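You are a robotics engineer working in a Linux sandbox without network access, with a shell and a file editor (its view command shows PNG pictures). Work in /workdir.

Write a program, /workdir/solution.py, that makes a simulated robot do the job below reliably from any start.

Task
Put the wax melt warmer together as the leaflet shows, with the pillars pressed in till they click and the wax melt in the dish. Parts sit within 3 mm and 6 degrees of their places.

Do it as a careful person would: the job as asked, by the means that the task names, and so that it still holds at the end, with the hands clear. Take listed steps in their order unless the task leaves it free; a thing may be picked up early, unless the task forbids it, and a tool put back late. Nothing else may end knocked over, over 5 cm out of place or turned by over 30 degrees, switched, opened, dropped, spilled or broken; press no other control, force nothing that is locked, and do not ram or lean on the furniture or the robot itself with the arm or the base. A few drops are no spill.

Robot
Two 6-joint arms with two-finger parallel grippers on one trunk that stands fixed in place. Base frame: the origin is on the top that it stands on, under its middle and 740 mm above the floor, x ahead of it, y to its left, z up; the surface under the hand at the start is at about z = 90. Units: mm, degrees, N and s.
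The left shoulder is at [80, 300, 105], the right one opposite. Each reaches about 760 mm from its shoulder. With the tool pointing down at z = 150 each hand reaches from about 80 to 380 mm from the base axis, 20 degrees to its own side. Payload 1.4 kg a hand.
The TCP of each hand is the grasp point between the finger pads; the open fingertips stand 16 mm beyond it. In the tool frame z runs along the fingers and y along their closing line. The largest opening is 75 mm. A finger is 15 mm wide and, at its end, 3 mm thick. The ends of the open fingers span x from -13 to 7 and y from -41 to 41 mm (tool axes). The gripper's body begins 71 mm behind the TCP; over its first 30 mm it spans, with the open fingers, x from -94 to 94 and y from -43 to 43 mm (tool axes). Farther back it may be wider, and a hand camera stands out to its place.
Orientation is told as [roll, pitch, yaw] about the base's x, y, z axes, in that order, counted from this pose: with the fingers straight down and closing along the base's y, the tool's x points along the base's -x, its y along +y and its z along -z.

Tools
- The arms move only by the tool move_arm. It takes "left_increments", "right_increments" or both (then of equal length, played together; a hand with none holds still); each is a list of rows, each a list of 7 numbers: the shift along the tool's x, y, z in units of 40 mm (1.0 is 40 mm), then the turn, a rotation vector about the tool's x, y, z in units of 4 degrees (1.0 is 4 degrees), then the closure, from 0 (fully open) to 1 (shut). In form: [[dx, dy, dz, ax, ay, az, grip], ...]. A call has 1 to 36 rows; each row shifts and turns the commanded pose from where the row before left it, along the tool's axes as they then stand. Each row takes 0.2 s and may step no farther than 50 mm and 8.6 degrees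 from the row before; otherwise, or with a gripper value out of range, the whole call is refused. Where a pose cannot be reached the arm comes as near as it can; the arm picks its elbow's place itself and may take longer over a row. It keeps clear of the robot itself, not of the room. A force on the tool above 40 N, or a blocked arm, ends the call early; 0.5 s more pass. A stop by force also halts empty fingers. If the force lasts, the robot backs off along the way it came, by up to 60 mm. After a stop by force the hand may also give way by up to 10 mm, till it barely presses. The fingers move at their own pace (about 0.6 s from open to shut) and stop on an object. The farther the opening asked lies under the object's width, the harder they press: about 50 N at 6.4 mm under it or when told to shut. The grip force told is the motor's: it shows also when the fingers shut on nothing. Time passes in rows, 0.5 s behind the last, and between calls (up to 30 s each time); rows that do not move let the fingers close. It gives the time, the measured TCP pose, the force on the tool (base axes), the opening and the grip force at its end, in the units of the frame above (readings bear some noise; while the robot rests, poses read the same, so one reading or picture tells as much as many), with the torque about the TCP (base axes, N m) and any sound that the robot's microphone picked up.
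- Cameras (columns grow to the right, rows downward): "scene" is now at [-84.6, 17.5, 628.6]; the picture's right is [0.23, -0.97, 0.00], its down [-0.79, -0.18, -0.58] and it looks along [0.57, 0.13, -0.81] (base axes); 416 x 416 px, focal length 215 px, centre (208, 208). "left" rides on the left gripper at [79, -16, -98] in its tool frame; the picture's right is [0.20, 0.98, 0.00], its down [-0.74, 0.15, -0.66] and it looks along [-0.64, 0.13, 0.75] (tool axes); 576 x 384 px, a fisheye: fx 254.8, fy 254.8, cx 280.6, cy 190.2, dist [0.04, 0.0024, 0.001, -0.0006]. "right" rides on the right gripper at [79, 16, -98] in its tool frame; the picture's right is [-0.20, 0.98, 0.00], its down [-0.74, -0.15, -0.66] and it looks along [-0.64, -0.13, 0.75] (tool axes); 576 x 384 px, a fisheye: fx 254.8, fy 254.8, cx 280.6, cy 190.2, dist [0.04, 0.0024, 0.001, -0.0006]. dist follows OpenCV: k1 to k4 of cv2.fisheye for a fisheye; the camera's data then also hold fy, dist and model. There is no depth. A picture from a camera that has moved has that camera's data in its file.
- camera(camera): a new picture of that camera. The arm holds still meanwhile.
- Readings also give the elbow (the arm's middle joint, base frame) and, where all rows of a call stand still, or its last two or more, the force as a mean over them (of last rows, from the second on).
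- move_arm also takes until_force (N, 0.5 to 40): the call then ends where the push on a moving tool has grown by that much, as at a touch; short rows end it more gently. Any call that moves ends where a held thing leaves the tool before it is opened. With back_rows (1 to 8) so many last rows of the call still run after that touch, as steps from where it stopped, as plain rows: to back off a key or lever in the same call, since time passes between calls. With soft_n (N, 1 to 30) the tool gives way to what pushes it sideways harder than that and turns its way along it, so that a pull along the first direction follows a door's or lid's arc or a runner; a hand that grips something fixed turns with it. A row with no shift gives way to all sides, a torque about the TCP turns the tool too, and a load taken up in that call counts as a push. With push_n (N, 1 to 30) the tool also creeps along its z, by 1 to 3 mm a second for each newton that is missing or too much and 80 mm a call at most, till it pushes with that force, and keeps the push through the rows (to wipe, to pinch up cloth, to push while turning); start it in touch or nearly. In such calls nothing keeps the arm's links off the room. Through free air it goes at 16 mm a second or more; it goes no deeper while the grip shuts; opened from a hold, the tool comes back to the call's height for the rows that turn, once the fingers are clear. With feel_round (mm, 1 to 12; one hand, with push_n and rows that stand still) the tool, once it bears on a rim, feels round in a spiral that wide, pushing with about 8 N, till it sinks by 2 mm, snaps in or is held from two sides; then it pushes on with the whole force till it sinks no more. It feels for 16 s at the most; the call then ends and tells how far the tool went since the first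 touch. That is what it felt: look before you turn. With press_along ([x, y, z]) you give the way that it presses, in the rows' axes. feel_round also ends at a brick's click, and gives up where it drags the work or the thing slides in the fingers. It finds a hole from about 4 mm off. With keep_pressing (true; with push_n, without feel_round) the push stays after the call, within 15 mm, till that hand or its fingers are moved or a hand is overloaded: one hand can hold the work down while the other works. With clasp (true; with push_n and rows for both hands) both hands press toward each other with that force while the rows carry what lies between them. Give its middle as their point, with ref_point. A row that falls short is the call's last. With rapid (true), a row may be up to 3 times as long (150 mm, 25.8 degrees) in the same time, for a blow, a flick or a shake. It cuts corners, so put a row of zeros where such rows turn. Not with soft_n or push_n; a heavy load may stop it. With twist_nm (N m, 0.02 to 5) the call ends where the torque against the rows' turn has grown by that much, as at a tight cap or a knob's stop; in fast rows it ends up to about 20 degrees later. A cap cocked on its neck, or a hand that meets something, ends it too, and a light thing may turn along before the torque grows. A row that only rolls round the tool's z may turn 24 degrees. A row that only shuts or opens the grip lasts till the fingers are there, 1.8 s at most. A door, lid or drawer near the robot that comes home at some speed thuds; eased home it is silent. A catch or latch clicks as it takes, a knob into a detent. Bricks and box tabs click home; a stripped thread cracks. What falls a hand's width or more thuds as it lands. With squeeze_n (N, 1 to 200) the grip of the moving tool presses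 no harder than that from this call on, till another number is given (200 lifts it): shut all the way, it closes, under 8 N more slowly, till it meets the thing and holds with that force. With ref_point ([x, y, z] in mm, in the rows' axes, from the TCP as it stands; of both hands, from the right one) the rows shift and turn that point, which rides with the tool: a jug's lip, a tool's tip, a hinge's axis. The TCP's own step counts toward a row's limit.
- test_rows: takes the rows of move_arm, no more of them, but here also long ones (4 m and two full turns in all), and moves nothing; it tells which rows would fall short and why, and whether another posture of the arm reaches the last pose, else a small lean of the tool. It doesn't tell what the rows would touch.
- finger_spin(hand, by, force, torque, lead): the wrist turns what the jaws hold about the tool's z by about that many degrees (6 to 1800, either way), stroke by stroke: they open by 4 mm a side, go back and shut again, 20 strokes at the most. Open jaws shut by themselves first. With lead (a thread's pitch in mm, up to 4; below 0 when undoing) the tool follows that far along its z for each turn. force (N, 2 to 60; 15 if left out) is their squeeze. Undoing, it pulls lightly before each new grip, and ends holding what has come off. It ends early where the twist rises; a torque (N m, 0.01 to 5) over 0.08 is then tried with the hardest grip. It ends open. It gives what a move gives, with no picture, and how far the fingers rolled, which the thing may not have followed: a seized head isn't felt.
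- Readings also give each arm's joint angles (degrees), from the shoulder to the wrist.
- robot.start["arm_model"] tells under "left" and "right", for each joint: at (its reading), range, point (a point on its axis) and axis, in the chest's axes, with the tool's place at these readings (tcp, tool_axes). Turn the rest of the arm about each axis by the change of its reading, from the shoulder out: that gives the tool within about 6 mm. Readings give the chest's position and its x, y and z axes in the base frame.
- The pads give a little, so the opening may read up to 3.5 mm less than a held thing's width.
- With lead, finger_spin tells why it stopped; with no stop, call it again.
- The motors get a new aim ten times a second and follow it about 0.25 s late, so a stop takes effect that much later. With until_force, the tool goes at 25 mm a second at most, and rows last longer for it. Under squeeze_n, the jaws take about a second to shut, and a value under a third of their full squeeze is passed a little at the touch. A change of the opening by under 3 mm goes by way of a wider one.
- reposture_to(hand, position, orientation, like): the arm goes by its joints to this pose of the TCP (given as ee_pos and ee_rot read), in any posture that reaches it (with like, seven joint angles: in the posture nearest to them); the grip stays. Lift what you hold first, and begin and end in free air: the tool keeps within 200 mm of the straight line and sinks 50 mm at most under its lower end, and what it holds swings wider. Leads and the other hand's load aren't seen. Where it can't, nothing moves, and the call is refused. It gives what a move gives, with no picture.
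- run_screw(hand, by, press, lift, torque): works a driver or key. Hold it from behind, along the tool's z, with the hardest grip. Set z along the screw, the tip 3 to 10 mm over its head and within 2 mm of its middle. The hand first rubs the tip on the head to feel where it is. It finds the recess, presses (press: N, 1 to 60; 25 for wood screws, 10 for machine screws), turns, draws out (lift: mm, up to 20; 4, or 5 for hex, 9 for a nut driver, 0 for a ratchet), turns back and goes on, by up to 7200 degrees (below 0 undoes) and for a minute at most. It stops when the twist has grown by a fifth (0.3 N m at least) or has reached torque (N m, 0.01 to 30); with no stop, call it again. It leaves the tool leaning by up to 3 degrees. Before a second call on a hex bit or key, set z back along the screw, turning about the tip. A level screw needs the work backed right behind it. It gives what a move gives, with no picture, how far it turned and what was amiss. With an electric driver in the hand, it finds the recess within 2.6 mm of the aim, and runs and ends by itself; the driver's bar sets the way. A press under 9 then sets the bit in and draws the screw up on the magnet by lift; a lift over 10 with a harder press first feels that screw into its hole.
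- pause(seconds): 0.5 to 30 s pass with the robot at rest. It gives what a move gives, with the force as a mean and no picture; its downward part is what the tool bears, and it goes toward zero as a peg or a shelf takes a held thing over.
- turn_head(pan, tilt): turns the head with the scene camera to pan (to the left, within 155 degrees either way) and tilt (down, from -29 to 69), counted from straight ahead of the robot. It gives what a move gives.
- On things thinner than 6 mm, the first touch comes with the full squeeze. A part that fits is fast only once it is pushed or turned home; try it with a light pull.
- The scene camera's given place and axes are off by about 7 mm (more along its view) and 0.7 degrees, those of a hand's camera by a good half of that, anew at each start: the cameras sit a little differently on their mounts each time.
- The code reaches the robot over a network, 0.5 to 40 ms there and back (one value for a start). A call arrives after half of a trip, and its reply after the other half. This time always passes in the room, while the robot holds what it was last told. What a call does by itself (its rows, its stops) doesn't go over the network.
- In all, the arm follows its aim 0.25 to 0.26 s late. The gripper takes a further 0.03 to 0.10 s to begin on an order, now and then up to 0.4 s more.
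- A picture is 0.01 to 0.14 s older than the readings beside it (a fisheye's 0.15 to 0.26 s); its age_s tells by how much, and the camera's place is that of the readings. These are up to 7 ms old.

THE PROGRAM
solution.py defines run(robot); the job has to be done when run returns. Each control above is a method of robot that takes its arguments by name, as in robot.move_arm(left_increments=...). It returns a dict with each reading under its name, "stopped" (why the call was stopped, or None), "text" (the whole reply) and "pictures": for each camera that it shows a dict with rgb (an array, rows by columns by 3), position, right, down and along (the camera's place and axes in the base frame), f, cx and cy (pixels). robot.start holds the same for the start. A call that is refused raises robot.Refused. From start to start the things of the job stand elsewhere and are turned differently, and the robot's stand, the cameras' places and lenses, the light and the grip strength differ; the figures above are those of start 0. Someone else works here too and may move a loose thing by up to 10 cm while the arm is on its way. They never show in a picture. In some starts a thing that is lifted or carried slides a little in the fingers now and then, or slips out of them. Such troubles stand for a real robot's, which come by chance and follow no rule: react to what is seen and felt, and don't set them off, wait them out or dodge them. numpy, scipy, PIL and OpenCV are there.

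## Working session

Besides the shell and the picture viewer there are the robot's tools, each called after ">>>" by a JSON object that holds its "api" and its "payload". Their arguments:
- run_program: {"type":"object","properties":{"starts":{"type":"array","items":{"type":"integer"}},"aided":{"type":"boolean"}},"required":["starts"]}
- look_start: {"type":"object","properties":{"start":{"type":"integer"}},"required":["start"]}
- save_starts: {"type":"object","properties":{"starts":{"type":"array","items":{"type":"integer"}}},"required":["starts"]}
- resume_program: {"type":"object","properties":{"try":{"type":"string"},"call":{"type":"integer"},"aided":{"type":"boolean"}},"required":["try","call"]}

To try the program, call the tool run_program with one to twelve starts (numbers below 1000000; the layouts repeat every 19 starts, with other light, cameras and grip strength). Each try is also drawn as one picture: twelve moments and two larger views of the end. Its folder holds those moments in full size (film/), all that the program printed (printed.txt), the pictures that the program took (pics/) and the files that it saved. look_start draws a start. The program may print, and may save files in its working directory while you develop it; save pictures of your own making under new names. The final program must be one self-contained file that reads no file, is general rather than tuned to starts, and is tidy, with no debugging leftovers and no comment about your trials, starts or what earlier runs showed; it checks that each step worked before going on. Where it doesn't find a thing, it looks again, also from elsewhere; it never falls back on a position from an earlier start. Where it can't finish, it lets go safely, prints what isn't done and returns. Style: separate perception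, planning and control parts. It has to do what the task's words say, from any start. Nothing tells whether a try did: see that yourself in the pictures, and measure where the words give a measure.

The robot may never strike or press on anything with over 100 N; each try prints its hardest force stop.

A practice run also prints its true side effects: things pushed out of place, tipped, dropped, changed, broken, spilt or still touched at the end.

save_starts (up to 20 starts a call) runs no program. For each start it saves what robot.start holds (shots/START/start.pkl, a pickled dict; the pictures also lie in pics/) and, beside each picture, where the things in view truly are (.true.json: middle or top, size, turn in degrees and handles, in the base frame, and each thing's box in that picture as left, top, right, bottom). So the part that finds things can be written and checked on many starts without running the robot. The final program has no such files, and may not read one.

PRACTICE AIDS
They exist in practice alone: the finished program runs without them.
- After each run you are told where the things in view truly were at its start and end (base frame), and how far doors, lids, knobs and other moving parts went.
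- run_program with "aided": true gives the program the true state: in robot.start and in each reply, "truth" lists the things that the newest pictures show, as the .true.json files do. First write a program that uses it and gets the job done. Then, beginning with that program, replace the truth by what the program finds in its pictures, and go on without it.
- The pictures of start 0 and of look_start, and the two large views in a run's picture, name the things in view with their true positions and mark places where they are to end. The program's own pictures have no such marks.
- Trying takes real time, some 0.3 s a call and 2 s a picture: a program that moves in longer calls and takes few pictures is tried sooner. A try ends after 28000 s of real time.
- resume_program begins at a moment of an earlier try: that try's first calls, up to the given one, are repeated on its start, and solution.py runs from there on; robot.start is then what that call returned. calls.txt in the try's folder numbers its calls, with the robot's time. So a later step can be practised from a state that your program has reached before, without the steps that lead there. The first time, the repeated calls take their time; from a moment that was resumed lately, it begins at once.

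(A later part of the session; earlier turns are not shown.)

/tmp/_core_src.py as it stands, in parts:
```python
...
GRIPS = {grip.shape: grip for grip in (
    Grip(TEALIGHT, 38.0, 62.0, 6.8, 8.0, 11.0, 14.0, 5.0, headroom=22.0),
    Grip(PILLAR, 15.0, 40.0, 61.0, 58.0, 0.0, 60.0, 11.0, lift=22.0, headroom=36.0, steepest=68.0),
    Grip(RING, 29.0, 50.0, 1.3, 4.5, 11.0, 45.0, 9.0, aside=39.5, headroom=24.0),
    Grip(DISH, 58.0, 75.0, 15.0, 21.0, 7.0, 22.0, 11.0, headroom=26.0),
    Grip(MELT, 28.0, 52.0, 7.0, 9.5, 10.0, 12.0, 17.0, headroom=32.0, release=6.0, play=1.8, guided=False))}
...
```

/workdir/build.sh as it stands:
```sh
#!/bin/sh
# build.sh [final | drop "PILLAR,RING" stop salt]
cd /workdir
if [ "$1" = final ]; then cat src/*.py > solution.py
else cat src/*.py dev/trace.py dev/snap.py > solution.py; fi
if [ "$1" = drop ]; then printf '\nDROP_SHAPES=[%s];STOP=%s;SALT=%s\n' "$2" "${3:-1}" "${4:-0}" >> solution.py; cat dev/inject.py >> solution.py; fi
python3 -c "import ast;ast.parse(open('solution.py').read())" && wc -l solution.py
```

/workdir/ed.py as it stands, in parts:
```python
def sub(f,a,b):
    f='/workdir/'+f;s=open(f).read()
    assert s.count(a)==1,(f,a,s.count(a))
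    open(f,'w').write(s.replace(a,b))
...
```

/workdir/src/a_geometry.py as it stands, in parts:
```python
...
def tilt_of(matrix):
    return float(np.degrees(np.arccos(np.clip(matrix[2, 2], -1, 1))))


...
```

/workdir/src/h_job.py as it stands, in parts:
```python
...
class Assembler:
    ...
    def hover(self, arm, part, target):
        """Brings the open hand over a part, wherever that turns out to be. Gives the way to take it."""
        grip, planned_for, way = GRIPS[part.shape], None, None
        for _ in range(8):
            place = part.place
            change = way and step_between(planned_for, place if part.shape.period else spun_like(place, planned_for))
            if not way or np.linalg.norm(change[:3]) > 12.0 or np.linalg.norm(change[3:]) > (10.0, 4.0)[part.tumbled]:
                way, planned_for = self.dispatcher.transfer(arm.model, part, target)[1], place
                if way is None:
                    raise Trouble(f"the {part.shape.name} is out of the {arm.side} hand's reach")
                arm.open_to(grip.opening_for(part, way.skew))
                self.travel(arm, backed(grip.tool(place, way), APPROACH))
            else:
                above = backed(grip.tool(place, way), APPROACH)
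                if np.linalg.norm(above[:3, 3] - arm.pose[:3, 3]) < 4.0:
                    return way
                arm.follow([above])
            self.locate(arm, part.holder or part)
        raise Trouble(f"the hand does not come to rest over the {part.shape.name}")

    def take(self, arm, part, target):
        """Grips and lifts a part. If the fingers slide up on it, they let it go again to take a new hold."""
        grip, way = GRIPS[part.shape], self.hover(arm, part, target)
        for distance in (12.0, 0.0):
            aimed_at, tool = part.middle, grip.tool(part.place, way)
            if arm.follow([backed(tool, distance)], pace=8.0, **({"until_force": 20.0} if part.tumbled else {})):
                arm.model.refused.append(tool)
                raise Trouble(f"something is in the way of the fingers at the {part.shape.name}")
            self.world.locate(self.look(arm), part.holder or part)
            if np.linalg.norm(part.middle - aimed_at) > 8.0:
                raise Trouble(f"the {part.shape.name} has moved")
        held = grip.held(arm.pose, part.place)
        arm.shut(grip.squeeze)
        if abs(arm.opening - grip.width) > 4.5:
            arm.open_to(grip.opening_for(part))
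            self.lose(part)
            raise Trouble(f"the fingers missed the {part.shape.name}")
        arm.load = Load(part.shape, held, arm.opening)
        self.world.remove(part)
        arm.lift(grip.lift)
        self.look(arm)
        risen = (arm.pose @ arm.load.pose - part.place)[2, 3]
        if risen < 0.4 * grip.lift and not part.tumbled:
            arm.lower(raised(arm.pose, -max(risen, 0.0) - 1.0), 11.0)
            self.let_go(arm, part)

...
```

```bash
cd /workdir && cat src/f_planning.py
```

```text
# ======================================================================================
# Planning: grips, postures and routes
# ======================================================================================

class Way(NamedTuple):
    """A way of taking a part.

    side picks the side of a ring, or shifts the fingers along a pillar that lies. Such a pillar may also
    be met at a skew, and then swings into line as the fingers shut.
    """

    heading: float
    pitch: float
    side: float
    skew: float


@dataclass
class Grip:
    """How a part is taken and set down.

    width: of what the fingers close on; opening: before they close; tips: the fingertips' height over the
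    part's underside; waist: the height at which it is taken if it lies; pinch: how far beyond the TCP the
    pads meet it; entry: how deep it goes into its seat; aside: how far its middle lies from the fingers;
    lift: what draws it out of where it stands; headroom: the height over the seat at which it arrives;
    release: how far the fingers open to let it go; play: how far beside its seat it may be seen when it
    is down; guided: whether its seat centres it; steepest: the most pitch at which it fits into its seat.
    """

    shape: Shape
    width: float
    opening: float
    tips: float
    waist: float
    pinch: float
    squeeze: float
    entry: float
    aside: float = 0.0
    lift: float = 16.0
    headroom: float = 30.0
    release: float = 10.0
    play: float = 4.5
    guided: bool = True
    steepest: float = 52.0

    def opening_for(self, part, skew=0.0):
        """The fingers open less for a part that may lie close to others."""
        cramped = part.tumbled or (part.holder and part.holder.shape is BASE)
        return min(self.width + self.release + 3.0, self.opening) + 0.6 * abs(skew) if cramped else self.opening

    def crosswise(self, part):
        return is_lying(part) and not self.aside

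    def tool(self, part, way):
        """The tool's pose on a part: as near to a way of taking it as lets it close square to the axis."""
        heading, pitch, side, skew = way
        if self.crosswise(part):
            rotation = hand_rotation(heading - wrap(heading - bearing(part[:3, 2]), 180.0) + skew, pitch)
            pinch = (np.max(FINGERTIP @ -rotation[2]) - min(self.shape.radius - 2.0, 10.0)) / -rotation[2, 2]
            return pose(apply(part, (0.0, 0.0, self.waist + 15.0 * side)) - pinch * rotation[:, 2], rotation)
        tips = self.tips
        if tilt_of(part) > 90.0:
            part = part @ self.shape.flip
            tips = tips if self.shape.reversible else max(self.shape.height - self.waist - 6.0, 3.0)
        rotation = hand_rotation(heading, pitch)
        local = part[:3, :3].T @ squaring(rotation[:, 1], part[:3, 2]) @ rotation
        reach = (local @ (0.0, side * self.aside, self.pinch)) * (1.0, 1.0, 0.0)
        return part @ pose((0.0, 0.0, tips + np.max(FINGERTIP @ -local[2])) - reach, local)

    def held(self, tool, part):
        """The part's pose in the tool frame once the fingers have shut and so centred it."""
        held = inverse(tool) @ part
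        if self.shape.reversible and held[2, 2] > 0.0:
            held = held @ self.shape.flip
        if not self.aside:
            held = pose(rotation=squaring(held[:3, 2], np.array([0.0, 1.0, 0.0]))) @ held
            held[1, 3] = 0.0
        return held

    def seating_cost(self, held):
        """What speaks against setting a part into its seat the way it is held."""
        tool = inverse(held)
        pitch = 180.0 - tilt_of(tool)
        if pitch > self.steepest or apply(tool, FINGERTIP)[:, 2].min() < 0.5 * self.tips - 2.0:
            return np.inf
        return (max(pitch - 50.0, 0.0) / 5.0) ** 2


FINGERTIP = np.array([[7.0, 0.0, 17.0], [-6.0, 0.0, 15.0]])
GRIPS = {grip.shape: grip for grip in (
    Grip(TEALIGHT, 38.0, 62.0, 6.8, 8.0, 11.0, 14.0, 5.0, headroom=22.0),
    Grip(PILLAR, 15.0, 40.0, 61.0, 58.0, 0.0, 60.0, 11.0, lift=22.0, headroom=36.0, steepest=68.0),
    Grip(RING, 29.0, 50.0, 1.3, 4.5, 11.0, 45.0, 9.0, aside=39.5, headroom=24.0),
    Grip(DISH, 58.0, 75.0, 15.0, 21.0, 7.0, 22.0, 11.0, headroom=26.0),
    Grip(MELT, 28.0, 52.0, 7.0, 9.5, 10.0, 12.0, 17.0, headroom=32.0, release=6.0, play=1.8, guided=False))}
APPROACH = 45.0


def box_points(low, high, spacing):
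    """Points on the surface of a box."""
    lines = [np.linspace(a, b, int((b - a) / spacing) + 2) for a, b in zip(low, high)]
    points = np.stack(np.meshgrid(*lines), -1).reshape(-1, 3)
    return points[((points == low) | (points == high)).any(1)]


def finger_points(opening):
    points = []
    for depth in (16.0, 8.0, -2.0, -12.0, -22.0, -34.0, -46.0, -58.0):
        rear, thick = -17.5 + 0.81 * depth, 7.2 - 0.3 * depth
        across = [(x, 0.0) for x in np.linspace(rear, 8.0, int((8.0 - rear) / 12) + 2)] + [(8.0, thick), (rear / 2, thick / 2)]
        points += [(x, sign * (opening / 2 + y), depth) for x, y in across for sign in (-1, 1)]
    return np.array(points)


class Planner:
    """Chooses postures and routes for one arm that keep its hand and load clear of everything."""

    PITCHES = (15.0, 10.0, 20.0, 5.0, 25.0, 30.0, 35.0, 40.0, -5.0, 45.0, 50.0, -12.0, -20.0, -27.0, -33.0)
    VIEW_PITCHES = (0.0, 10.0, -10.0, 20.0, -20.0, 30.0, 40.0)
    TWISTS = np.arange(-105.0, 106.0, 15.0)
    LEAST_ROOM, AMPLE_ROOM = 4.0, 20.0

    def __init__(self, model, obstacles, opening, load=None, give=0.0):
        """load is the shape of what the hand holds and its pose there. The fingers may come nearer by give."""
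        self.model, self.side, self.obstacles, self.give = model, model.side, obstacles, give
        camera = box_points((-14.0,) * 3, (14.0,) * 3, 14.0) + model.mount[:3, 3]
        bracket = np.linspace(model.mount[:3, 3], (10.0, 0.0, -130.0), 6)
        self.body = np.vstack([box_points((-94.0, -66.0, -100.0), (14.0, 66.0, -60.0), 17.0),
                               box_points((-80.0, -38.0, -230.0), (-8.0, 38.0, -120.0), 38.0), camera, bracket])
        self.points = np.vstack([self.body, finger_points(opening)]
                                + ([apply(load[1], load[0].points())] if load else []))

    def azimuth(self, point):
        return bearing(point[:2] - shoulder(self.side)[:2])

    def radius(self, point):
        return float(np.linalg.norm(point[:2] - shoulder(self.side)[:2]))

    def reaches(self, tool, margin=0.0):
        joints = self.model.joints(tool)
        return bool(np.all(joints > JOINT_LOW + margin) and np.all(joints < JOINT_HIGH - margin))

    def room(self, tool, passing=False):
        """The room round the hand and its load. At work, guided by sight, the fingers need less of it."""
        points, split = apply(tool, self.points), len(self.body)
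        gaps = points[:, 2].copy()
        if not passing:
            gaps[split:] = np.where(gaps[split:] < -0.5, -self.give, np.inf)
        folded = self.radius(tool[:3, 3]) < 250.0
        for solid in self.obstacles + (link_solids(self.side, joints_for(self.side, tool))[:1] if folded else []):
            if solid.distance(tool[:3, 3]) < 200.0:
                gaps = np.minimum(gaps, solid.distance(points))
        return float(min(gaps[:split].min() - 3.0, (gaps[split:].min() + self.give) * (1.0 if passing else 2.0)))

    def posture_cost(self, tools):
        """How awkward it is to work at the first of these poses and to pass through the others."""
        if not all(self.reaches(tool, 1.0) for tool in tools) or any(self.model.balks_at(tool) for tool in tools):
            return np.inf
        room = np.inf
        for tool in tools:
            room = min(room, self.room(tool))
            if room < self.LEAST_ROOM:
                return np.inf
        _, _, elbows, wrists, _, rolls = np.transpose([self.model.joints(tool) for tool in tools])
        strains = ((self.AMPLE_ROOM - room) / 7.0, (48.0 - elbows.min()) / 9.0, (elbows[0] - 150.0) / 12.0,
                   (wrists.max() - 77.0) / 4.0, abs(rolls[0]) / 55.0, self.radius(tools[0][:3, 3]) / 400.0)
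        return float(np.square(np.maximum(strains, 0.0)).sum())

    def taking_cost(self, grip, tool):
        return self.posture_cost([tool, backed(tool, APPROACH), raised(tool, grip.lift)])

    def _twists(self, held, place):
        """The turns about the axis of an upright place that let the hand face about away from the shoulder."""
        closing = (place @ inverse(held))[:3, 1]
        return self.azimuth(place[:3, 3]) - bearing(np.cross(closing, (0, 0, 1))) + self.TWISTS

    def _best(self, grip, tools, extra):
        costs = [cost + self.posture_cost([tool, raised(tool, grip.headroom), backed(raised(tool, 12.0), 30.0)])
                 for tool, cost in zip(tools, extra)]
        return tools[int(np.argmin(costs))], min(costs)

    def best_seating(self, grip, held, seat):
        """The best tool pose, and its cost, that puts a held part on its seat."""
        cost, period = grip.seating_cost(held), grip.shape.period
        if not np.isfinite(cost):
            return None, cost
        turns = np.arange(0.0, 360.0, period) if period else self._twists(held, seat)
        return self._best(grip, [seat @ upright(0, 0, 0, angle) @ inverse(held) for angle in turns], [cost] * len(turns))

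    def best_laying(self, grip, held, stop):
        """The best tool pose, and its cost, that lays a held part on the table. It may be let go leaning."""
        shape, lying, stop = grip.shape, is_lying(stop), grip.shape.at_rest(stop)
        turns = 90.0 - bearing(inverse(held)[:3, 1]) + np.array([0.0, 180.0]) if lying else self._twists(held, stop)
        topples = abs(90.0 * lying - np.degrees(np.arctan2(2 * shape.radius, shape.height)))
        middle, tools, costs = pose(apply(held, shape.middle)), [], []
        for angle in turns:
            level = stop @ upright(0, 0, 0, angle) @ inverse(held)
            pitch = np.degrees(np.arctan2(-level[2, 0], -level[2, 2]))
            for lean in np.arange(0.0, min(0.55 * topples, 33.0, max(abs(pitch) - 20.0, 1.0)), 6.0):
                tool = level @ middle @ pose(rotation=turn(1, lean * np.sign(pitch))) @ inverse(middle)
                tools.append(raised(tool, -shape.lowest(tool @ held)))
                costs.append((lean / 15.0) ** 2 + (12.0 if topples < 15.0 else 0.0))
        return self._best(grip, tools, costs)

    def viewpoint(self, point, twist):
        """A pose from which the hand's camera looks at a point from near by, past the fingers, or None."""
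        sight = turn(1, -20.0)[:, 2]
        for distance, less, pitch in itertools.product((230.0, 290.0, 350.0, 170.0), (1.0, 0.5), self.VIEW_PITCHES):
            rotation = hand_rotation(self.azimuth(point) + less * twist, pitch)
            tool = pose(point - rotation @ (self.model.mount[:3, 3] + distance * sight), rotation)
            if self.reaches(tool, 2.0) and not self.model.balks_at(tool) and self.room(tool, True) > 15.0:
                return tool
        return None

    def perch(self, tool, radius, height):
        """A pose in the same direction from the shoulder, tipped only as far as the height needs."""
        azimuth = self.azimuth(tool[:3, 3])
        position = shoulder(self.side) * (1, 1, 0) + radius * direction(azimuth) + (0, 0, height)
        for tip in (0.0, 5.0, -8.0, 10.0, -16.0, 15.0, 20.0, 25.0):
            perch = pose(position, turn(2, azimuth) @ turn(1, -tip) @ turn(2, -azimuth) @ tool[:3, :3])
            if self.reaches(perch, 1.0):
                return perch
        return None

    def through(self, stations):
        """Poses in short steps along the joint-space legs between stations."""
        path = [stations[0]]
        for start, end in zip(stations, stations[1:]):
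            first, last = self.model.joints(start), self.model.joints(end)
            step = step_between(start, end)
            count = int(max(np.linalg.norm(step[:3]) / 22.0, np.linalg.norm(step[3:]) / 5.0,
                            np.abs(last - first).max() / 7.0, abs(last[0] - first[0]) * self.radius(end[:3, 3]) / 1300.0)) + 1
            if np.abs(step).max() > 0.05:
                path += [self.model.tool(first + (last - first) * k / count) for k in range(1, count + 1)]
        return path

    def route(self, start, goal):
        """The best way to a goal: it swings at the smaller of the two reaches and rises only as needed."""
        ends = [(tool, self.radius(tool[:3, 3]), tool[2, 3]) for tool in (start, goal)]
        inner, low = min(end[1] for end in ends), min(end[2] for end in ends)
        swing = abs(wrap(self.azimuth(start[:3, 3]) - self.azimuth(goal[:3, 3])))
        options = [[start, goal]] if swing < 12.0 else []
        for radius, height in itertools.product({max(inner, 170.0), max(inner - 90.0, 170.0), 200.0},
                                                (low, low + 30.0, low + 60.0, 165.0, 200.0, 235.0)):
            perches = [self.perch(tool, radius, height) for tool, _, _ in ends]
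            rises = [self.perch(tool, own, height) if height > level + 5.0 else None for tool, own, level in ends]
            if height >= low and all(perch is not None for perch in perches):
                for first, last in itertools.product(*[[None] + [rise] * (rise is not None) for rise in rises]):
                    options.append([station for station in (start, first, *perches, last, goal) if station is not None])
        least = min(self.room(start, True) - 1.5, self.room(goal, True) - 1.5, self.LEAST_ROOM + 2.0)
        best, best_cost = None, np.inf
        for stations in sorted(options, key=self._length):
            cost = self._length(stations) / 60.0
            if cost >= best_cost:
                break
            path = self.through(stations)
            for tool in path[1:-1]:
                room = self.room(tool, True)
                cost += np.inf if room < least else (max(self.AMPLE_ROOM - room, 0.0) / 6.0) ** 2
                if cost >= best_cost:
                    break
            else:
                best, best_cost = path, cost
        return best or self._detour(start, goal, least)

    def _detour(self, start, goal, least):
        """Grows a tree of clear legs through random poses from each end, till the two trees meet."""
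        def clear(first, last):
            return all(self.room(tool, True) >= least for tool in self.through([first, last])[1:])

        random, trees = np.random.default_rng(0), ([[start]], [[goal]])
        for growing in itertools.islice(itertools.cycle((0, 1)), 900):
            branch = trees[growing][random.integers(len(trees[growing]))]
            station = shifted(branch[-1], random.normal((0, 0, 30), 30.0)) @ step_pose(random.normal(0, (0, 0, 0, 2, 6, 10)))
            if station[2, 3] > 260.0 or not self.reaches(station, 1.0) or not clear(branch[-1], station):
                continue
            trees[growing].append(branch + [station])
            other = max(trees[1 - growing][-6:], key=lambda branch: branch[-1][2, 3])
            if clear(station, other[-1]):
                stations = (branch + [station] + other[::-1])[::1 - 2 * growing]
                for k in range(len(stations) - 2, 0, -1):
                    if clear(stations[k - 1], stations[k + 1]):
                        del stations[k]
                return self.through(stations)
        return None

    @staticmethod
    def _length(stations):
        return sum(np.linalg.norm(step_between(start, end) * (1, 1, 1, 2, 2, 2)) for start, end in zip(stations, stations[1:]))


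# ======================================================================================
# Planning: which arm moves which part where
# ======================================================================================

STEPS = (TEALIGHT, PILLAR, PILLAR, PILLAR, RING, DISH, MELT)
SEATS = {TEALIGHT: [pose((0.0, 0.0, 17.0))], PILLAR: [pose(hole + (0.0, 0.0, 11.0)) for hole in HOLES],
         RING: [pose((0.0, 0.0, 100.0))], DISH: [pose((0.0, 0.0, 98.0))], MELT: [pose((0.0, 0.0, 113.5))]}


class Dispatcher:
    """Plans transfers. A target is a Thing that is not there yet: on the base, or on the table."""

    LEAST_COST, EASY, RELAY_COST, CHANGE_COST = 2.0, 10.0, 3.0, 2.0
    PILLAR_VARIANTS = [(side, skew) for skew in (0.0, -22.0, 22.0, -42.0, 42.0) for side in (0.0, -1.0, 1.0, -2.4, 1.6)]

    def __init__(self, world, models):
        self.world, self.models = world, models

    def obstacles(self, at, without=None):
        """What a hand keeps clear of at a part or target. On the base, that is only the other pillars."""
        stand = self.world.things.get(BASE)
        if at.holder is not stand:
            return self.world.solids(without) + FIXED_SOLIDS
        solids = [solid for thing in self.world.things.values() if thing is not stand for solid in thing.solids(without)]
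        return solids + FIXED_SOLIDS + (stand.solids(without)[1:] if at.shape is PILLAR else [])

    def setting(self, model, held, target, without=None):
        """The best tool pose, and its cost, that puts a held part on a target."""
        grip = GRIPS[target.shape]
        planner = Planner(model, self.obstacles(target, without), grip.width + grip.release)
        return (planner.best_seating if target.holder else planner.best_laying)(grip, held, target.place)

    def transfer(self, model, part, target, gone=None):
        """The cost at which an arm takes a part for a target, and the best way to do that."""
        grip, place, best, gone = GRIPS[part.shape], part.place, (np.inf, None), gone or part
        crosswise, variants = grip.crosswise(place), ((1.0, 0.0), (-1.0, 0.0)) if grip.aside else ((0.0, 0.0),)
        if crosswise and part.shape is PILLAR:
            variants = self.PILLAR_VARIANTS[:None if part is gone else 3]
        turn_matters = part.tumbled or bool(part.shape.period and target and target.holder)
        for side, skew in variants:
            taking = Planner(model, self.obstacles(part, gone), grip.opening_for(part, skew), give=2.5 * part.tumbled)
            azimuth = taking.azimuth(place[:3, 3])
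            twists = wrap(bearing(place[:3, 2]) - azimuth + np.array([0.0, 180.0])) if crosswise else taking.TWISTS
            for pitch in Planner.PITCHES:
                least = (pitch / 30.0) ** 2 + abs(side) + abs(skew) / 7.0 if crosswise else ((pitch - 13.0) / 14.0) ** 2
                setting = None
                for twist in sorted(twists, key=abs):
                    if least + ((twist + skew) / 80.0) ** 2 + (0.0 if turn_matters else setting or 0.0) >= best[0]:
                        break
                    way = Way(azimuth + twist, pitch, side, skew)
                    tool = grip.tool(place, way)
                    cost = least + taking.taking_cost(grip, tool)
                    if cost < best[0] and target and (setting is None or turn_matters):
                        setting = self.setting(model, grip.held(tool, place), target, gone)[1]
                    if cost + (setting or 0.0) < best[0]:
                        best = (cost + (setting or 0.0), way)
        return best

    def seats(self, shape, side):
        """The free seats of a shape, those farthest from an arm first."""
        stand = self.world.things[BASE]
        taken = [member.pose[:3, 3] for member in stand.members if member.shape is shape and member.seated]
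        free = [Thing(shape, seat, stand) for seat in SEATS[shape]
                if all(np.linalg.norm(seat[:3, 3] - place) > 10.0 for place in taken)]
        return sorted(free, key=lambda seat: -np.linalg.norm(seat.place[:3, 3] - shoulder(side)))

    def stops(self, shape, sides, count, lying, without=None):
        """Bare places on the table that suit these arms best: to stand on and, if asked, to lie on."""
        grid, size = square_grid(280.0, 35.0) + (290.0, 0.0, 0.0), max(shape.radius, lying * shape.height / 2)
        grid = grid[(grid[:, 0] > 120.0) & (grid[:, 0] < 420.0)]
        gaps = gaps_to(self.world.solids(without) + FIXED_SOLIDS, grid + (0, 0, 4.0))
        cost = (np.maximum(size + 70.0 - gaps, 0.0) / 20.0) ** 2 + sum(
            ((np.linalg.norm(grid - shoulder(side) * (1, 1, 0), axis=1) - 290.0) / 100.0) ** 2 for side in sides)
        places = [grid[k] for k in np.argsort(cost) if gaps[k] > size + 25.0][:count]
        stops = [Thing(shape, pose(place), tumbled=lying or shape is PILLAR) for place in places]
        for place, twist in itertools.product(places * lying, (55.0, -55.0, 0.0, 90.0, -90.0)):
            rotation = turn(2, bearing(place - shoulder(sides[-1])) + twist) @ turn(1, 90.0)
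            stops.append(Thing(shape, shape.at_rest(pose(place, rotation) @ pose(-shape.middle)), tumbled=True))
        return stops

    def to_seat(self, model, part, gone=None):
        """The cost at which an arm gets a part into a seat in one move, and that seat."""
        best = (np.inf, None)
        for rank, seat in enumerate(self.seats(part.shape, model.side)):
            cost = self.transfer(model, part, seat, gone)[0] + 3.0 * rank
            best = (cost, seat) if cost < best[0] else best
            if best[0] < self.EASY:
                break
        return best

    def onward(self, model, stop, gone):
        """The cost at which an arm gets a part from a stop into a seat. A flat part must stand up on the way."""
        if stop.shape is PILLAR or not is_lying(stop.pose):
            return self.to_seat(model, stop, gone)[0]
        standing = Thing(stop.shape, pose(stop.middle * (1, 1, 0)))
        return self.RELAY_COST + self.transfer(model, stop, standing, gone)[0] + self.onward(model, standing, gone)

    def next_move(self, shape, working):
        """The side, part and target of the next move: to the part's seat or, if that is too hard, part way."""
        def first_part(side):
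            parts = [part for part in self.world.parts(shape) if not part.seated]
            return min(parts, key=lambda part: (part.holder is self.world.things.get(RACK),
                                                np.linalg.norm(part.place[:3, 3] - shoulder(side))))

        moves = []
        for side, model in self.models.items():
            cost, seat = self.to_seat(model, first_part(side))
            moves.append((cost + self.CHANGE_COST * (side != working), side, first_part(side), seat))
        best = min(moves, key=lambda move: move[0])
        for first, second in itertools.product(self.models, self.models) if best[0] > self.EASY else ():
            part = first_part(first)
            taking = self.RELAY_COST + self.transfer(self.models[first], part, None)[0]
            for stop in self.stops(shape, (first, second), 4, tilt_of(part.place) > 45.0, part) if taking < best[0] else ():
                cost = self.RELAY_COST + self.transfer(self.models[first], part, stop)[0]
                if cost + self.LEAST_COST < best[0]:
                    cost += self.onward(self.models[second], stop, part)
                    best = min(best, (cost, first, part, stop), key=lambda move: move[0])
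        return best[1:] if np.isfinite(best[0]) else None

    def target_for_load(self, side, load, to_seat):
        """A seat, or else a place on the table, that an arm can reach with what it holds."""
        seats = self.seats(load.shape, side) if to_seat else []
        for target in seats + self.stops(load.shape, (side,), 12, True):
            if np.isfinite(self.setting(self.models[side], load.pose, target)[1]):
                return target
        return None
```

```bash
cd /workdir && cat src/c_shapes.py src/g_control.py
```

```text
# ======================================================================================
# Perception: the shapes of the things. Each frame has its origin under the thing's middle.
# ======================================================================================

HOLE_CIRCLE = 43.4
HOLES = direction(np.array([90.0, 210.0, 330.0])) * HOLE_CIRCLE
FAR_SIDE, NEAR_SIDE = (-1.0, -0.02), (0.25, 1.0)
NEAR = 230.0


class Shape:
    """What a kind of thing looks like.

    period is the yaw after which it looks the same, or None if it is round. A search tries places that
    lie spacing apart, at each of turns, and where the top has the tint, if one is given; its views may
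    disagree by slack. An edge counts as met within tolerance pixels. A part that can tumble is a stack
    of sections in a colour, is searched for at each of tilts, and may be the same either way up.
    """

    name, radius, height, period = "", 0.0, 0.0, None
    spacing, turns, tint, lever, slack, least_merit, tolerance = 3.0, (0.0,), None, 0.0, 5.0, 0.4, 1.0
    sections, colour, tilts, reversible = (), EITHER, (), False

    @property
    def middle(self):
        return np.array([0.0, 0.0, self.height / 2])

    @property
    def flip(self):
        return pose(2 * self.middle, turn(1, 180.0))

    def points(self):
        """Points on the surface of a part."""
        count = int(np.clip(self.radius * 0.7, 8, 32))
        around = direction(np.arange(count) * 360.0 / count)
        return np.vstack([around * radius + (0, 0, height) for outer, bottom, top in self.sections
                          for radius in np.arange(outer, outer / 4, -14.0)
                          for height in np.linspace(bottom, top, int((top - bottom) / 14) + 2)])

    def lowest(self, where):
        return float(apply(where, self.points())[:, 2].min())

    def at_rest(self, where):
        """The nearest pose in which it stands or lies on the table."""
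        tilt = 90.0 * round(tilt_of(where) / 90.0) if self.sections else 0.0
        if tilt == 90.0:
            rotation = turn(2, bearing(where[:3, 2])) @ turn(1, tilt)
        else:
            rotation = turn(2, bearing(where[:3, 1]) - 90.0) @ turn(1, tilt)
        middle = np.r_[apply(where, self.middle)[:2], self.radius if tilt == 90.0 else self.height / 2]
        return pose(middle, rotation) @ pose(-self.middle)

    def solid(self):
        return Solid.cylinder(self.radius, 0.0, self.height)

    def cover(self):
        """The solid by which it hides other things."""
        return self.solid()

    def outline(self, eye):
        """The edges by which it is searched for."""
        raise NotImplementedError

    def marks(self, eye):
        """The edges that tell its yaw."""
        return np.zeros((0, 14))

    def close_up(self, eye):
        """The edges that are fitted from near by."""
        return self.outline(eye)

    def in_seat(self, eye):
        """The edges that are fitted when it sits on the dark base or in the dish's shade."""
        return self.edges(eye)

    def underside(self, eye):
        """The edges that show within its silhouette from below."""
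        return np.zeros((0, 14))

    def edges(self, eye, tumbled=False):
        if self.reversible and eye[2] < self.height / 2:
            return moved_edges(self.flip, self.edges(apply(self.flip, eye)))
        level = 0.15 * np.hypot(*eye[:2])
        if self.sections and eye[2] < self.height + level:
            return np.vstack([stack_edges(eye, self.sections, self.colour)] + [self.underside(eye)] * int(eye[2] < -level))
        return np.vstack([self.close_up(eye) if np.linalg.norm(eye) < NEAR else self.outline(eye), self.marks(eye)])


class Base(Shape):
    name, radius, height, period = "slate base", 58.0, 22.0, 120.0
    spacing, slack, least_merit = 4.0, 10.0, 0.33

    def outline(self, eye):
        return np.vstack([outline_edges(eye, self.radius, 0.0, self.height, DARK),
                          rim_edges(eye, self.radius, self.height, -DARK, NEAR_SIDE),
                          rim_edges(eye, 20.7, self.height, DARK, FAR_SIDE)])

    def marks(self, eye):
        return np.vstack([rim_edges(eye, 5.9, self.height, DARK, centre=hole) for hole in HOLES])


class Ring(Shape):
    name, radius, height, period, spacing, slack = "dish ring", 54.0, 9.0, 120.0, 4.0, 20.0
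    sections, colour, tilts, reversible = ((54.0, 0.0, 9.0),), DARK, (0, 14, 28, 45, 62, 80), True
    bore = 25.0

    def outline(self, eye):
        return np.vstack([outline_edges(eye, self.radius, 0.0, self.height, DARK),
                          rim_edges(eye, self.bore, 0.0, -DARK, FAR_SIDE),
                          rim_edges(eye, self.bore, self.height, -DARK, NEAR_SIDE)])

    def close_up(self, eye):
        return np.vstack([outline_edges(eye, self.radius, 0.0, self.height, EITHER),
                          rim_edges(eye, self.bore, self.height, DARK, FAR_SIDE),
                          rim_edges(eye, self.bore, self.height, EITHER, NEAR_SIDE)])

    def marks(self, eye):
        face = self.height if eye[2] > self.height / 2 else 0.0
        return np.vstack([rim_edges(eye, 5.3, face, DARK, centre=hole, count=18) for hole in HOLES])


class Tealight(Shape):
    name, radius, height, least_merit = "tealight", 19.0, 16.0, 0.52
    sections, tilts = ((19.0, 0.0, 16.0),), (0, 25, 55, 90, 125, 155, 180)

    def outline(self, eye):
        return rim_edges(eye, 18.7, self.height, CREAM)

    def close_up(self, eye):
        return np.vstack([rim_edges(eye, 18.4, self.height, 2.0 * WARM),
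                          outline_edges(eye, self.radius, 0.4, self.height, EITHER)])

    def in_seat(self, eye):
        return rim_edges(eye, 18.55, self.height, -DARK)


class Dish(Shape):
    name, radius, height, spacing, least_merit, tolerance = "melt dish", 29.0, 32.0, 2.5, 0.27, 1.25
    sections, tilts = ((19.4, -0.4, 3.5), (23.0, 3.5, 10.6), (29.4, 10.6, 31.8)), (0, 20, 40, 65, 90, 120, 155, 180)
    bore, floor = 26.1, 15.5

    def solid(self):
        return Cup(super().solid(), pose((0.0, 0.0, self.height)), self.bore, self.height - self.floor)

    def outline(self, eye):
        blur = max(np.linalg.norm(eye) / 170.0 - 2.0, 0.0)
        return np.vstack([rim_edges(eye, 25.0 - blur, self.height, DARK, (-1.0, 0.15)),
                          rim_edges(eye, self.radius + blur, self.height, -DARK)])

    def close_up(self, eye):
        near = (0.1, 1.0)
        return np.vstack([rim_edges(eye, 26.3, 31.1, DARK, (-1.0, 0.0), count=40),
                          rim_edges(eye, 29.3, 31.5, EITHER, FAR_SIDE, count=26),
                          rim_edges(eye, 26.0, 31.5, DARK, near, count=26),
                          rim_edges(eye, 29.2, 31.8, -DARK, near),
                          rim_edges(eye, 29.35, 10.55, EITHER, (0.02, 1.0)),
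                          wall_edges(eye, 29.2, 13.0, 27.0, EITHER)])

    def underside(self, eye):
        return np.vstack([rim_edges(eye, 19.4, -0.6, -DARK, (0.1, 1.0)), rim_edges(eye, 23.0, 10.8, DARK, (0.15, 1.0), count=64)])


class Melt(Shape):
    name, radius, height, tint, tolerance = "wax melt", 14.5, 19.0, PURPLE, 1.4
    sections, colour, tilts, reversible = ((14.4, 0.6, 18.4),), PURPLE, (0, 30, 60, 90), True

    def outline(self, eye):
        return np.vstack([rim_edges(eye, 13.8, self.height, PURPLE, FAR_SIDE, count=40),
                          rim_edges(eye, 13.4, 0.0, PURPLE, (0.02, 1.0), count=40),
                          wall_edges(eye, 14.0, 3.0, 18.0, PURPLE)])

    def close_up(self, eye):
        return np.vstack([rim_edges(eye, 13.9, 17.4, PURPLE, FAR_SIDE, count=40),
                          rim_edges(eye, 14.6, 0.6, PURPLE, (0.02, 1.0), count=40),
                          wall_edges(eye, 14.7, 2.0, 17.0, PURPLE)])

    def in_seat(self, eye):
        return np.vstack([rim_edges(eye, 13.5, 17.2, PURPLE - 0.6 * DARK, (-1.0, 0.1), count=48),
                          wall_edges(eye, 14.7, 2.0, 17.0, PURPLE, 2.5)])


class Pillar(Shape):
    name, radius, height = "brass pillar", 7.5, 98.0
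    spigot, shoulder = 11.0, 89.0
    sections = ((4.8, 0.0, spigot), (7.5, spigot, shoulder), (3.5, shoulder, 95.5), (2.2, 95.5, 98.0))
    colour, tint, tilts = BRASS, BRASS, (0, 20, 45, 70, 90, 110, 135, 160)

    def edges(self, eye, tumbled=False):
        return stack_edges(eye, self.sections, self.colour) if tumbled else super().edges(eye)

    def cover(self):
        return Solid.cylinder(self.radius, 0.0, self.shoulder)

    def outline(self, eye):
        return np.vstack([wall_edges(eye, self.radius, self.spigot + 2, self.shoulder - 1, BRASS),
                          rim_edges(eye, self.radius, self.shoulder, BRASS, FAR_SIDE)])

    def close_up(self, eye):
        slant = np.hypot(*eye[:2]) / np.linalg.norm(eye)
        return np.vstack([wall_edges(eye, self.radius, self.spigot + 2, self.shoulder - 1, BRASS),
                          rim_edges(eye, self.radius, self.shoulder, WARM, (-0.7 * slant, 0.0), count=36),
                          rim_edges(eye, self.radius, self.spigot - 0.3, WARM, (0.0, 0.6 * slant), count=36),
                          rim_edges(eye, 4.8, 0.0, WARM, (0.3 * slant, 1.0), count=30),
                          rim_edges(eye, self.radius, 88.3, EITHER, (0.35 * slant, 1.0), count=26),
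                          rim_edges(eye, 1.9, self.height, EITHER, (-1.0, -0.3 * slant), count=14),
                          rim_edges(eye, 1.9, self.height, WARM, (-1.0, -0.3 * slant), count=12)])


class Rack(Shape):
    name, radius, height, period = "pillar rack", 74.0, 22.0, 180.0
    spacing, turns, tint, slack = 6.0, np.arange(0.0, 180.0, 7.5), WOOD, 10.0
    corners = ((-70.0, -25.0, 0.0), (70.0, 25.0, 22.0))
    slots = [pose((along, 0.0, 11.0)) for along in (-45.0, 0.0, 45.0)]

    def solid(self):
        return Solid.box(*self.corners)

    def outline(self, eye):
        return box_edges(eye, *self.corners, WOOD)


class Leaflet(Shape):
    """A sheet that leans back toward +y. The origin lies under the middle of its last picture."""

    name, radius, height, period = "leaflet", 60.0, 60.0, 360.0
    spacing, turns, tint, lever = 4.0, np.arange(10.0, 171.0, 2.0), PURPLE, 200.0
    sheet = pose((-150.0, -30.4, 0.0), turn(0, 63.0))
    # The dark ovals of its print: across and up the sheet, and the two half widths.
    ovals = ((-151, 190, 46, 31), (-51, 182, 46, 31), (151, 221, 28, 18), (49, 100, 40, 23),
             (48, 42, 44, 28), (150, 67, 45, 45))

    def solid(self):
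        behind = -self.sheet[:3, 2]
        box = Solid.box((-360.0, -31.0, 0.0), (60.0, 165.0, 266.0))
        return Solid(np.vstack([box.normals, -behind]), np.r_[box.offsets, -behind @ self.sheet[:3, 3]])

    def outline(self, eye):
        around = direction(np.arange(0.0, 360.0, 20.0))
        rows = [edge_rows(around * (wide, tall, 0) + (across, up, 0), np.cross((0, 0, 1), around / (wide, tall, 1)) * wide,
                          around, DARK) for across, up, wide, tall in self.ovals]
        return moved_edges(self.sheet, np.vstack(rows))


class Sill(Shape):
    """The window sill behind the table. The origin lies under its front edge, and x points to the window."""

    name, height, least_merit = "window sill", 90.0, 0.7

    def solid(self):
        return Solid.box((5.0, -900.0, 0.0), (300.0, 900.0, self.height))

    def outline(self, eye):
        return line_edges((0.0, 0.0, self.height), (0.0, 300.0, self.height), (1.0, 0.0, 0.0), DARK, 6.0)


BASE, RING, TEALIGHT, DISH, MELT = Base(), Ring(), Tealight(), Dish(), Melt()
PILLAR, RACK, LEAFLET, SILL = Pillar(), Rack(), Leaflet(), Sill()


# ======================================================================================
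# Control: one arm, moved in true poses
# ======================================================================================

class Trouble(Exception):
    """A step did not work out."""


class Link:
    """The line to the robot. It counts the clicks that the microphone picks up."""

    def __init__(self, robot):
        self.robot, self.start, self.clicks = robot, robot.start, 0

    def call(self, name, **arguments):
        try:
            reply = getattr(self.robot, name)(**arguments)
        except self.robot.Refused as refusal:
            raise Trouble(f"the robot refused a call: {refusal}") from refusal
        self.clicks += any(sound in reply.get("heard", "") for sound in ("snap", "click"))
        return reply


class Load:
    """A part in the fingers. Its poses are told in the tool frame: as it was gripped, and as last seen."""

    def __init__(self, shape, gripped, width):
        self.shape, self.gripped, self.pose, self.width = shape, gripped, gripped, width
        self.borne, self.tries = False, 0
        self.spread = np.array((0.8, 1.2, 0.6, 2.0, 1.5, 2.0) if shape is RING else (0.6, 0.25, 0.6, 0.5, 1.0, 0.5))


class Arm:
    MOST_ROWS = 36
    WIND_UP = np.array([0.8, 0.0, 0.0, 0.0, 0.9, 0.9])

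    def __init__(self, link, side, losses):
        """In losses it notes, by shape, where a part has slipped out of its fingers."""
        self.link, self.side, self.losses, self.load = link, side, losses, None
        self._note(link.start)
        self.closure, self.aim = 0.0, self.told
        self.model = ArmModel(side, inverse(self.told) @ View(link.start["pictures"][side]).told_pose)

    def _note(self, reply):
        rotation = Rotation.from_euler("xyz", reply[self.side + "_ee_rot"], degrees=True).as_matrix()
        self.told = pose(reply[self.side + "_ee_pos"], rotation @ POINTING_DOWN)
        self.opening = reply[self.side + "_gripper_width"]
        if self.load and self.opening < self.load.width - 4.0:
            lost, self.load = self.load, None
            self.losses[lost.shape] = apply(self.pose @ lost.pose, lost.shape.middle)
            raise Trouble(f"the {lost.shape.name} slipped out of the fingers")

    @property
    def joints(self):
        return joints_for(self.side, self.told)

    @property
    def pose(self):
        return self.model.tool(self.joints)

    def solids(self):
        return link_solids(self.side, self.joints) + [solid.placed(self.pose) for solid in hand_solids(self.opening)]

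    def settle(self):
        self._note(self.link.call("pause", seconds=0.5))

    def _send(self, steps, **options):
        """Sends steps as rows. Gives the reason if they were not all made."""
        rows = [[*map(float, np.r_[step[:3] / 40.0, step[3:] / 4.0]), float(self.closure)] for step in steps]
        for first in range(0, len(rows), self.MOST_ROWS):
            reply = self.link.call("move_arm", **{self.side + "_increments": rows[first:first + self.MOST_ROWS]}, **options)
            self._note(reply)
            if any("out of reach" in key for key in reply):
                return "out of reach"
            if reply["stopped"]:
                return reply["stopped"]
        return None

    def follow(self, path, pace=30.0, **options):
        """Goes through true poses, at most pace mm a row. Tells whether a force that was asked for stopped it."""
        steps, last = [], self.told
        for goal in path:
            goal = forward(self.side, self.model.joints(goal))
            whole = step_between(last, goal)
            count = int(max(np.linalg.norm(whole[:3]) / pace, np.linalg.norm(whole[3:]) / 7.0)) + 1
            marks = [last @ step_pose(whole * k / count) for k in range(count + 1)]
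            steps += [step_between(start, end) for start, end in zip(marks, marks[1:])]
            last = goal
        reason = self._send(steps, **options)
        self.aim = self.told if reason else last
        if reason == "out of reach":
            if np.linalg.norm(step_between(self.told, last)) > 4.0:
                self.model.refused.append(path[-1])
                raise Trouble(f"the {self.side} arm does not get there")
        elif reason and "until_force" not in options:
            raise Trouble(f"the {self.side} arm was stopped: {reason}")
        return reason not in (None, "out of reach")

    def edge_to(self, goal):
        """Comes down to goal with every joint arriving from the same side, so that its friction repeats."""
        self.follow([self.model.tool(self.model.joints(raised(goal, 6.0)) + self.WIND_UP), goal], pace=6.5)

    def lower(self, goal, force):
        """Takes the load slowly to goal or till it meets that force, and then stops pressing."""
        self.load.borne = True
        self.follow([goal], pace=3.0, until_force=force)
        lead = step_between(self.aim, self.told)
        if np.linalg.norm(lead[:3]) > 1.8:
            self._send([lead])

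    def lift(self, height):
        if self.load:
            self.load.borne = False
        self.follow([raised(self.pose, height)], pace=6.0)

    def open_to(self, opening):
        self.load, self.closure = None, float(np.clip(1.0 - opening / FULL_OPENING, 0.0, 1.0))
        self._send([np.zeros(6)])

    def shut(self, squeeze):
        self.closure = 1.0
        self._send([np.zeros(6)] * 2, squeeze_n=squeeze)
```

```bash
cd /workdir && cat > /tmp/e1.py <<'EOF'
exec(open('/workdir/ed.py').read())
sub('src/h_job.py','''        """Brings the open hand over a part, wherever that turns out to be. Gives the way to take it."""
        grip, planned_for, way = GRIPS[part.shape], None, None
        for _ in range(8):
            place = part.place
''','''        """Brings the open hand over a part, wherever that turns out to be.

        Gives the way to take it, or None if it lies otherwise than the move was planned for.
        """
        grip, tilt, planned_for, way = GRIPS[part.shape], tilt_of(part.place), None, None
        for _ in range(8):
            place = part.place
            if abs(tilt_of(place) - tilt) % (150.0 if part.shape.reversible else 360.0) > 30.0:
                return None
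''')
sub('src/h_job.py','''        grip, way = GRIPS[part.shape], self.hover(arm, part, target)
        for distance''','''        grip, way = GRIPS[part.shape], self.hover(arm, part, target)
        if way is None:
            return
        for distance''')
EOF
python3 /tmp/e1.py; cat ed.py; cat src/a_geometry.py | sed -n 1,140p
```

```text
def sub(f,a,b):
    f='/workdir/'+f;s=open(f).read()
    assert s.count(a)==1,(f,a,s.count(a))
    open(f,'w').write(s.replace(a,b))
def between(f,a,b,new):
    f='/workdir/'+f;s=open(f).read()
    assert s.count(a)==1,(f,a,s.count(a))
    i=s.index(a);j=s.index(b,i) if b else len(s)
    open(f,'w').write(s[:i]+new+s[j:])
"""Assembles the wax melt warmer: tealight, three pillars, ring, dish, wax melt.

Lengths are in mm and angles in degrees; poses are 4x4 matrices. The table top is z = 0.
The file runs from geometry over perception and planning to control and the job itself.
"""
import copy
import itertools
from contextlib import suppress
from dataclasses import dataclass
from types import SimpleNamespace
from typing import NamedTuple

import cv2
import numpy as np
from scipy.linalg import block_diag
from scipy.spatial.transform import Rotation


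# ======================================================================================
# Geometry
# ======================================================================================

def pose(position=(0.0, 0.0, 0.0), rotation=None):
    matrix = np.eye(4)
    matrix[:3, 3] = position
    if rotation is not None:
        matrix[:3, :3] = rotation
    return matrix


def turn(axis, angle):
    """Rotation matrix about the x (0), y (1) or z (2) axis."""
    c, s = np.cos(np.radians(angle)), np.sin(np.radians(angle))
    i, j = (axis + 1) % 3, (axis + 2) % 3
    matrix = np.eye(3)
    matrix[i, i], matrix[i, j], matrix[j, i], matrix[j, j] = c, -s, s, c
    return matrix


def upright(x, y, z=0.0, yaw=0.0):
    return pose((x, y, z), turn(2, yaw))


def inverse(matrix):
    return pose(-matrix[:3, :3].T @ matrix[:3, 3], matrix[:3, :3].T)


def apply(matrix, points):
    return np.asarray(points, float) @ matrix[:3, :3].T + matrix[:3, 3]


def step_pose(step):
    """Pose of a step given as a shift and a rotation vector."""
    return pose(step[:3], cv2.Rodrigues(np.radians(np.asarray(step[3:], float)))[0])


def step_between(start, end):
    """The shift and rotation vector, in the axes of start, that lead to end."""
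    change = inverse(start) @ end
    return np.r_[change[:3, 3], Rotation.from_matrix(change[:3, :3]).as_rotvec(degrees=True)]


def adjoint(matrix):
    """Carries small steps from a pose's own axes into the frame that the pose is given in."""
    carry = np.zeros((6, 6))
    carry[:3, :3] = carry[3:, 3:] = matrix[:3, :3]
    carry[:3, 3:] = np.radians(np.cross(matrix[:3, 3], matrix[:3, :3].T).T)
    return carry


def shifted(matrix, shift):
    return pose(matrix[:3, 3] + shift, matrix[:3, :3])


def raised(matrix, height):
    return shifted(matrix, (0.0, 0.0, height))


def backed(tool, distance):
    return shifted(tool, -distance * tool[:3, 2])


def unit(vectors):
    vectors = np.asarray(vectors, float)
    return vectors / (np.linalg.norm(vectors, axis=-1, keepdims=True) + 1e-12)


def bearing(vector):
    return float(np.degrees(np.arctan2(vector[1], vector[0])))


def direction(angle):
    angle = np.radians(angle)
    return np.stack([np.cos(angle), np.sin(angle), np.zeros_like(angle)], -1)


def wrap(angle, period=360.0):
    return (angle + period / 2) % period - period / 2


def square_grid(reach, spacing):
    line = np.arange(-int(reach / spacing), int(reach / spacing) + 1) * spacing
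    return np.stack(np.meshgrid(line, line, 0.0), -1).reshape(-1, 3)


def tilt_of(matrix):
    return float(np.degrees(np.arccos(np.clip(matrix[2, 2], -1, 1))))


def is_lying(matrix):
    return 45.0 < tilt_of(matrix) < 135.0


def spun_like(matrix, other):
    """A pose turned about its own z axis to lie as near as it can to another one."""
    change = matrix[:3, :3].T @ other[:3, :3]
    return matrix @ upright(0, 0, 0, bearing((change[0, 0] + change[1, 1], change[1, 0] - change[0, 1])))


def squaring(line, normal):
    """The least rotation that makes a line square to a normal."""
    return step_pose(np.r_[0, 0, 0, unit(np.cross(normal, line)) * np.degrees(np.arcsin(np.clip(line @ normal, -1, 1)))])[:3, :3]


class Solid:
    """A convex body, bounded by planes: a point is inside where normal . point <= offset."""

    def __init__(self, normals, offsets):
        length = np.linalg.norm(np.asarray(normals, float), axis=1)
        self.normals = np.asarray(normals, float) / length[:, None]
        self.offsets = np.asarray(offsets, float) / length

    @classmethod
    def box(cls, low, high):
        return cls(np.r_[np.eye(3), -np.eye(3)], np.r_[high, np.negative(low)])

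    @classmethod
    def cylinder(cls, radius, bottom, top):
        sides = 20 if radius > 20 else 10
        normals = np.r_[direction(np.arange(sides) * 360.0 / sides), [[0, 0, 1], [0, 0, -1]]]
```

```bash
cd /workdir && cat > /tmp/e1.py <<'EOF'
exec(open('/workdir/ed.py').read())
sub('src/h_job.py','''abs(tilt_of(place) - tilt) % (150.0 if part.shape.reversible else 360.0) > 30.0:''','''abs(tilt_of(place) - tilt) > 30.0:''')
EOF
python3 /tmp/e1.py; ./build.sh; cat dev/inject.py; cat dr.py; cat t26.py
```

```text
2528 solution.py


# ---------------- development only: practice drops ----------------
import zlib
DROP=DROP_SHAPES;Assembler.MOST_TROUBLES=4+2*len(DROP)
_tv=Assembler.travel
def _drop_travel(s,arm,goal):
    if not hasattr(s,'rng'):
        s.rng=np.random.default_rng(zlib.crc32(np.asarray(s.link.start['pictures']['scene']['rgb']).tobytes())+SALT)
        s.due={sh:(int(s.rng.integers(3)) if sh is PILLAR else 0) for sh in DROP};say('DUE',{k.name:v for k,v in s.due.items()})
    sh=arm.load and arm.load.shape
    if sh in s.due and arm.load.tries==1 and STEPS.count(sh)-s.steps_left().count(sh)==s.due[sh]:
        del s.due[sh];path=s.planner(arm).route(arm.pose,goal);k=max(int(s.rng.uniform(0.0,0.97)*len(path)),1)
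        arm.follow(path[1:k+1])
        if s.rng.random()<0.85:
            a=s.rng.uniform(0,360);tip=s.rng.uniform(8,20)
            for sign in (1,-1):
                g=pose(arm.pose[:3,3]+(0,0,6),step_pose(np.r_[0,0,0,sign*tip*direction(a)])[:3,:3]@arm.pose[:3,:3])
                if s.planner(arm).reaches(g,2.0) and s.planner(arm).room(g,True)>3: arm.follow([g]);break
        load,arm.load=arm.load,None;arm.closure=1-min((arm.opening+(18 if sh is RING else 12))/75,1)
        say('INJECT',sh.name,k,len(path),apply(arm.pose@load.pose,sh.middle))
        arm._send([np.zeros(6)]);arm.settle();arm.lift(15.0);arm.load=load;arm.closure=1.0;arm._send([np.zeros(6)]*2)
        say('INJECT: still held');return _tv(s,arm,goal)
    return _tv(s,arm,goal)
Assembler.travel=_drop_travel
_nm2=Assembler.next_move
class Done(Exception): pass
def _stop(s):
    if STOP and not s.due and not s.arms[s.working].load and len(s.steps_left())<getattr(s,'left_at',0): raise Done('recovered')
    if s.due: s.left_at=len(s.steps_left())
    return _nm2(s)
Assembler.next_move=_stop
_ch=Assembler.check
_lk=Assembler.look
def _look(s,arm=None):
    v=_lk(s,arm)
    for t in getattr(Trace,'truth',None) or []:
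        for sh in s.losses:
            if t['name'].startswith(sh.name) and (sh is not PILLAR or t.get('size',[0,0,0])[2]<90 or abs(t['centre'][2]-60)>3) and str(t['centre'])!=getattr(s,'told',{}).get(t['name']):
                s.told=dict(getattr(s,'told',{}),**{t['name']:str(t['centre'])});say('    TRUTH',{k:v for k,v in t.items() if k not in('box','handles')})
    return v
Assembler.look=_look
"""dr.py glob: compact story of the drops"""
import sys,glob,re
for d in sorted(glob.glob('/workdir/runs/'+sys.argv[1]),key=lambda d:(d.split('_')[0],int(d.split('start')[-1]))):
    out=[];on=False;truth=None
    for l in open(d+'/dev.txt'):
        l=re.sub(r' +',' ',l.strip()).replace('[ ','[').replace(' ]',']').replace('brass ','').replace('array','')
        if l.startswith('INJECT') or 'slipped' in l: on=True
        if not on or 'no room' in l: continue
        if l.startswith('== survey'): truth=None
        if l.startswith('TRUTH'):
            t=eval(l[6:])
            if truth is None or '-v' in sys.argv: out.append(f"T{t['centre']} yaw{t['yaw']} tilt{t['tilt']}")
            truth=t
        elif l.startswith(('INJECT','HUNT','!!','move','how','== lay','== put','== lose','Traceback','cpu','DETOUR')): out.append(l[:110])
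        elif 'snap' in l: out.append('snap')
    print(d.split('/')[-1],'; '.join(out))
"""offline: recovery planning for tumbled parts. usage: t26.py shape seed n"""
import sys,time;sys.path.insert(0,'dev')
from t23 import *
S={s.name.split()[-1]:s for s in SEATS}[sys.argv[1]];rng=np.random.default_rng(int(sys.argv[2]))
for trial in range(int(sys.argv[3])):
    i=int(rng.integers(19));W,M=world_of(i);stand=W.things[BASE]
    k=STEPS.index(S)+(int(rng.integers(3)) if S is PILLAR else 0);D=Dispatcher(W,M)
    for s in STEPS[:k]:
        W.remove(W.parts(s)[-1] if s is not PILLAR else W.things[RACK].members[0]);t=D.seats(s,'left')[0];t.seated=True;W.add(t)
    src=W.things[S] if S is not PILLAR else W.things[RACK].members[0];W.remove(src)
    while True:
        f=rng.random();p=(src.middle*f+stand.middle*(1-f)+rng.normal(0,45,3))*(1,1,0)
        tilt=90. if S is PILLAR else rng.choice([0,180] if S is RING else [90,180,90] if not S.reversible else [90,90,0])
        P=S.at_rest(pose(p,turn(2,rng.uniform(0,360))@turn(1,tilt))@pose(-S.middle))
        pts=apply(P,S.points());gap=min(s.distance(pts).min() for s in W.solids()+FIXED_SOLIDS)
        if gap>0: break
    W.add(Thing(S,P,tumbled=True));t0=time.time();working='left'
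    home=lambda s:pose(shoulder(s)+190*direction(10*SIDES[s])+(0,0,80),hand_rotation(10*SIDES[s],11))
    at={s:home(s) for s in M};rel=p-shoulder('left')
    o=f"L{i} k{k} p{p[:2].round()} r{np.hypot(*rel[:2]):.0f} tw{wrap(bearing(P[:3,2])-bearing(rel)):.0f} tilt{tilt:.0f} gap{gap:.0f}"
    for _ in range(6):
        mv=D.next_move(S,working)
        if mv is None: o+=' | NONE';break
        s,part,t=mv
        if s!=working: at[working]=home(working)
        working=s;c,g=D.transfer(M[s],part,t);grip=GRIPS[S];tool=grip.tool(part.place,g);held=grip.held(tool,part.place)
        r1=Planner(M[s],W.solids()+FIXED_SOLIDS,grip.opening_for(part)).route(at[s],backed(tool,APPROACH))
        W.remove(part);st=D.setting(M[s],held,t)[0]
        r2=Planner(M[s],W.solids()+FIXED_SOLIDS,grip.width,(S,held)).route(raised(tool,grip.lift),raised(st,grip.headroom))
        at[s]=backed(raised(st,grip.lift),25)
        o+=f" | {s[0]}{c:.0f} p{g[1]:.0f}>{180-tilt_of(st):.0f}"+('' if t.holder else f' RELAY t{tilt_of(t.pose):.0f}')+(' NOWAY1' if r1 is None else '')+(' NOWAY2' if r2 is None else '')
        t.seated=bool(t.holder)
        t.pose=t.pose@inverse(t.place)@spun_like(t.place,st@held);W.add(t)
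        if t.holder: break
    print(o,f'{time.time()-t0:.0f}s',flush=True)
```

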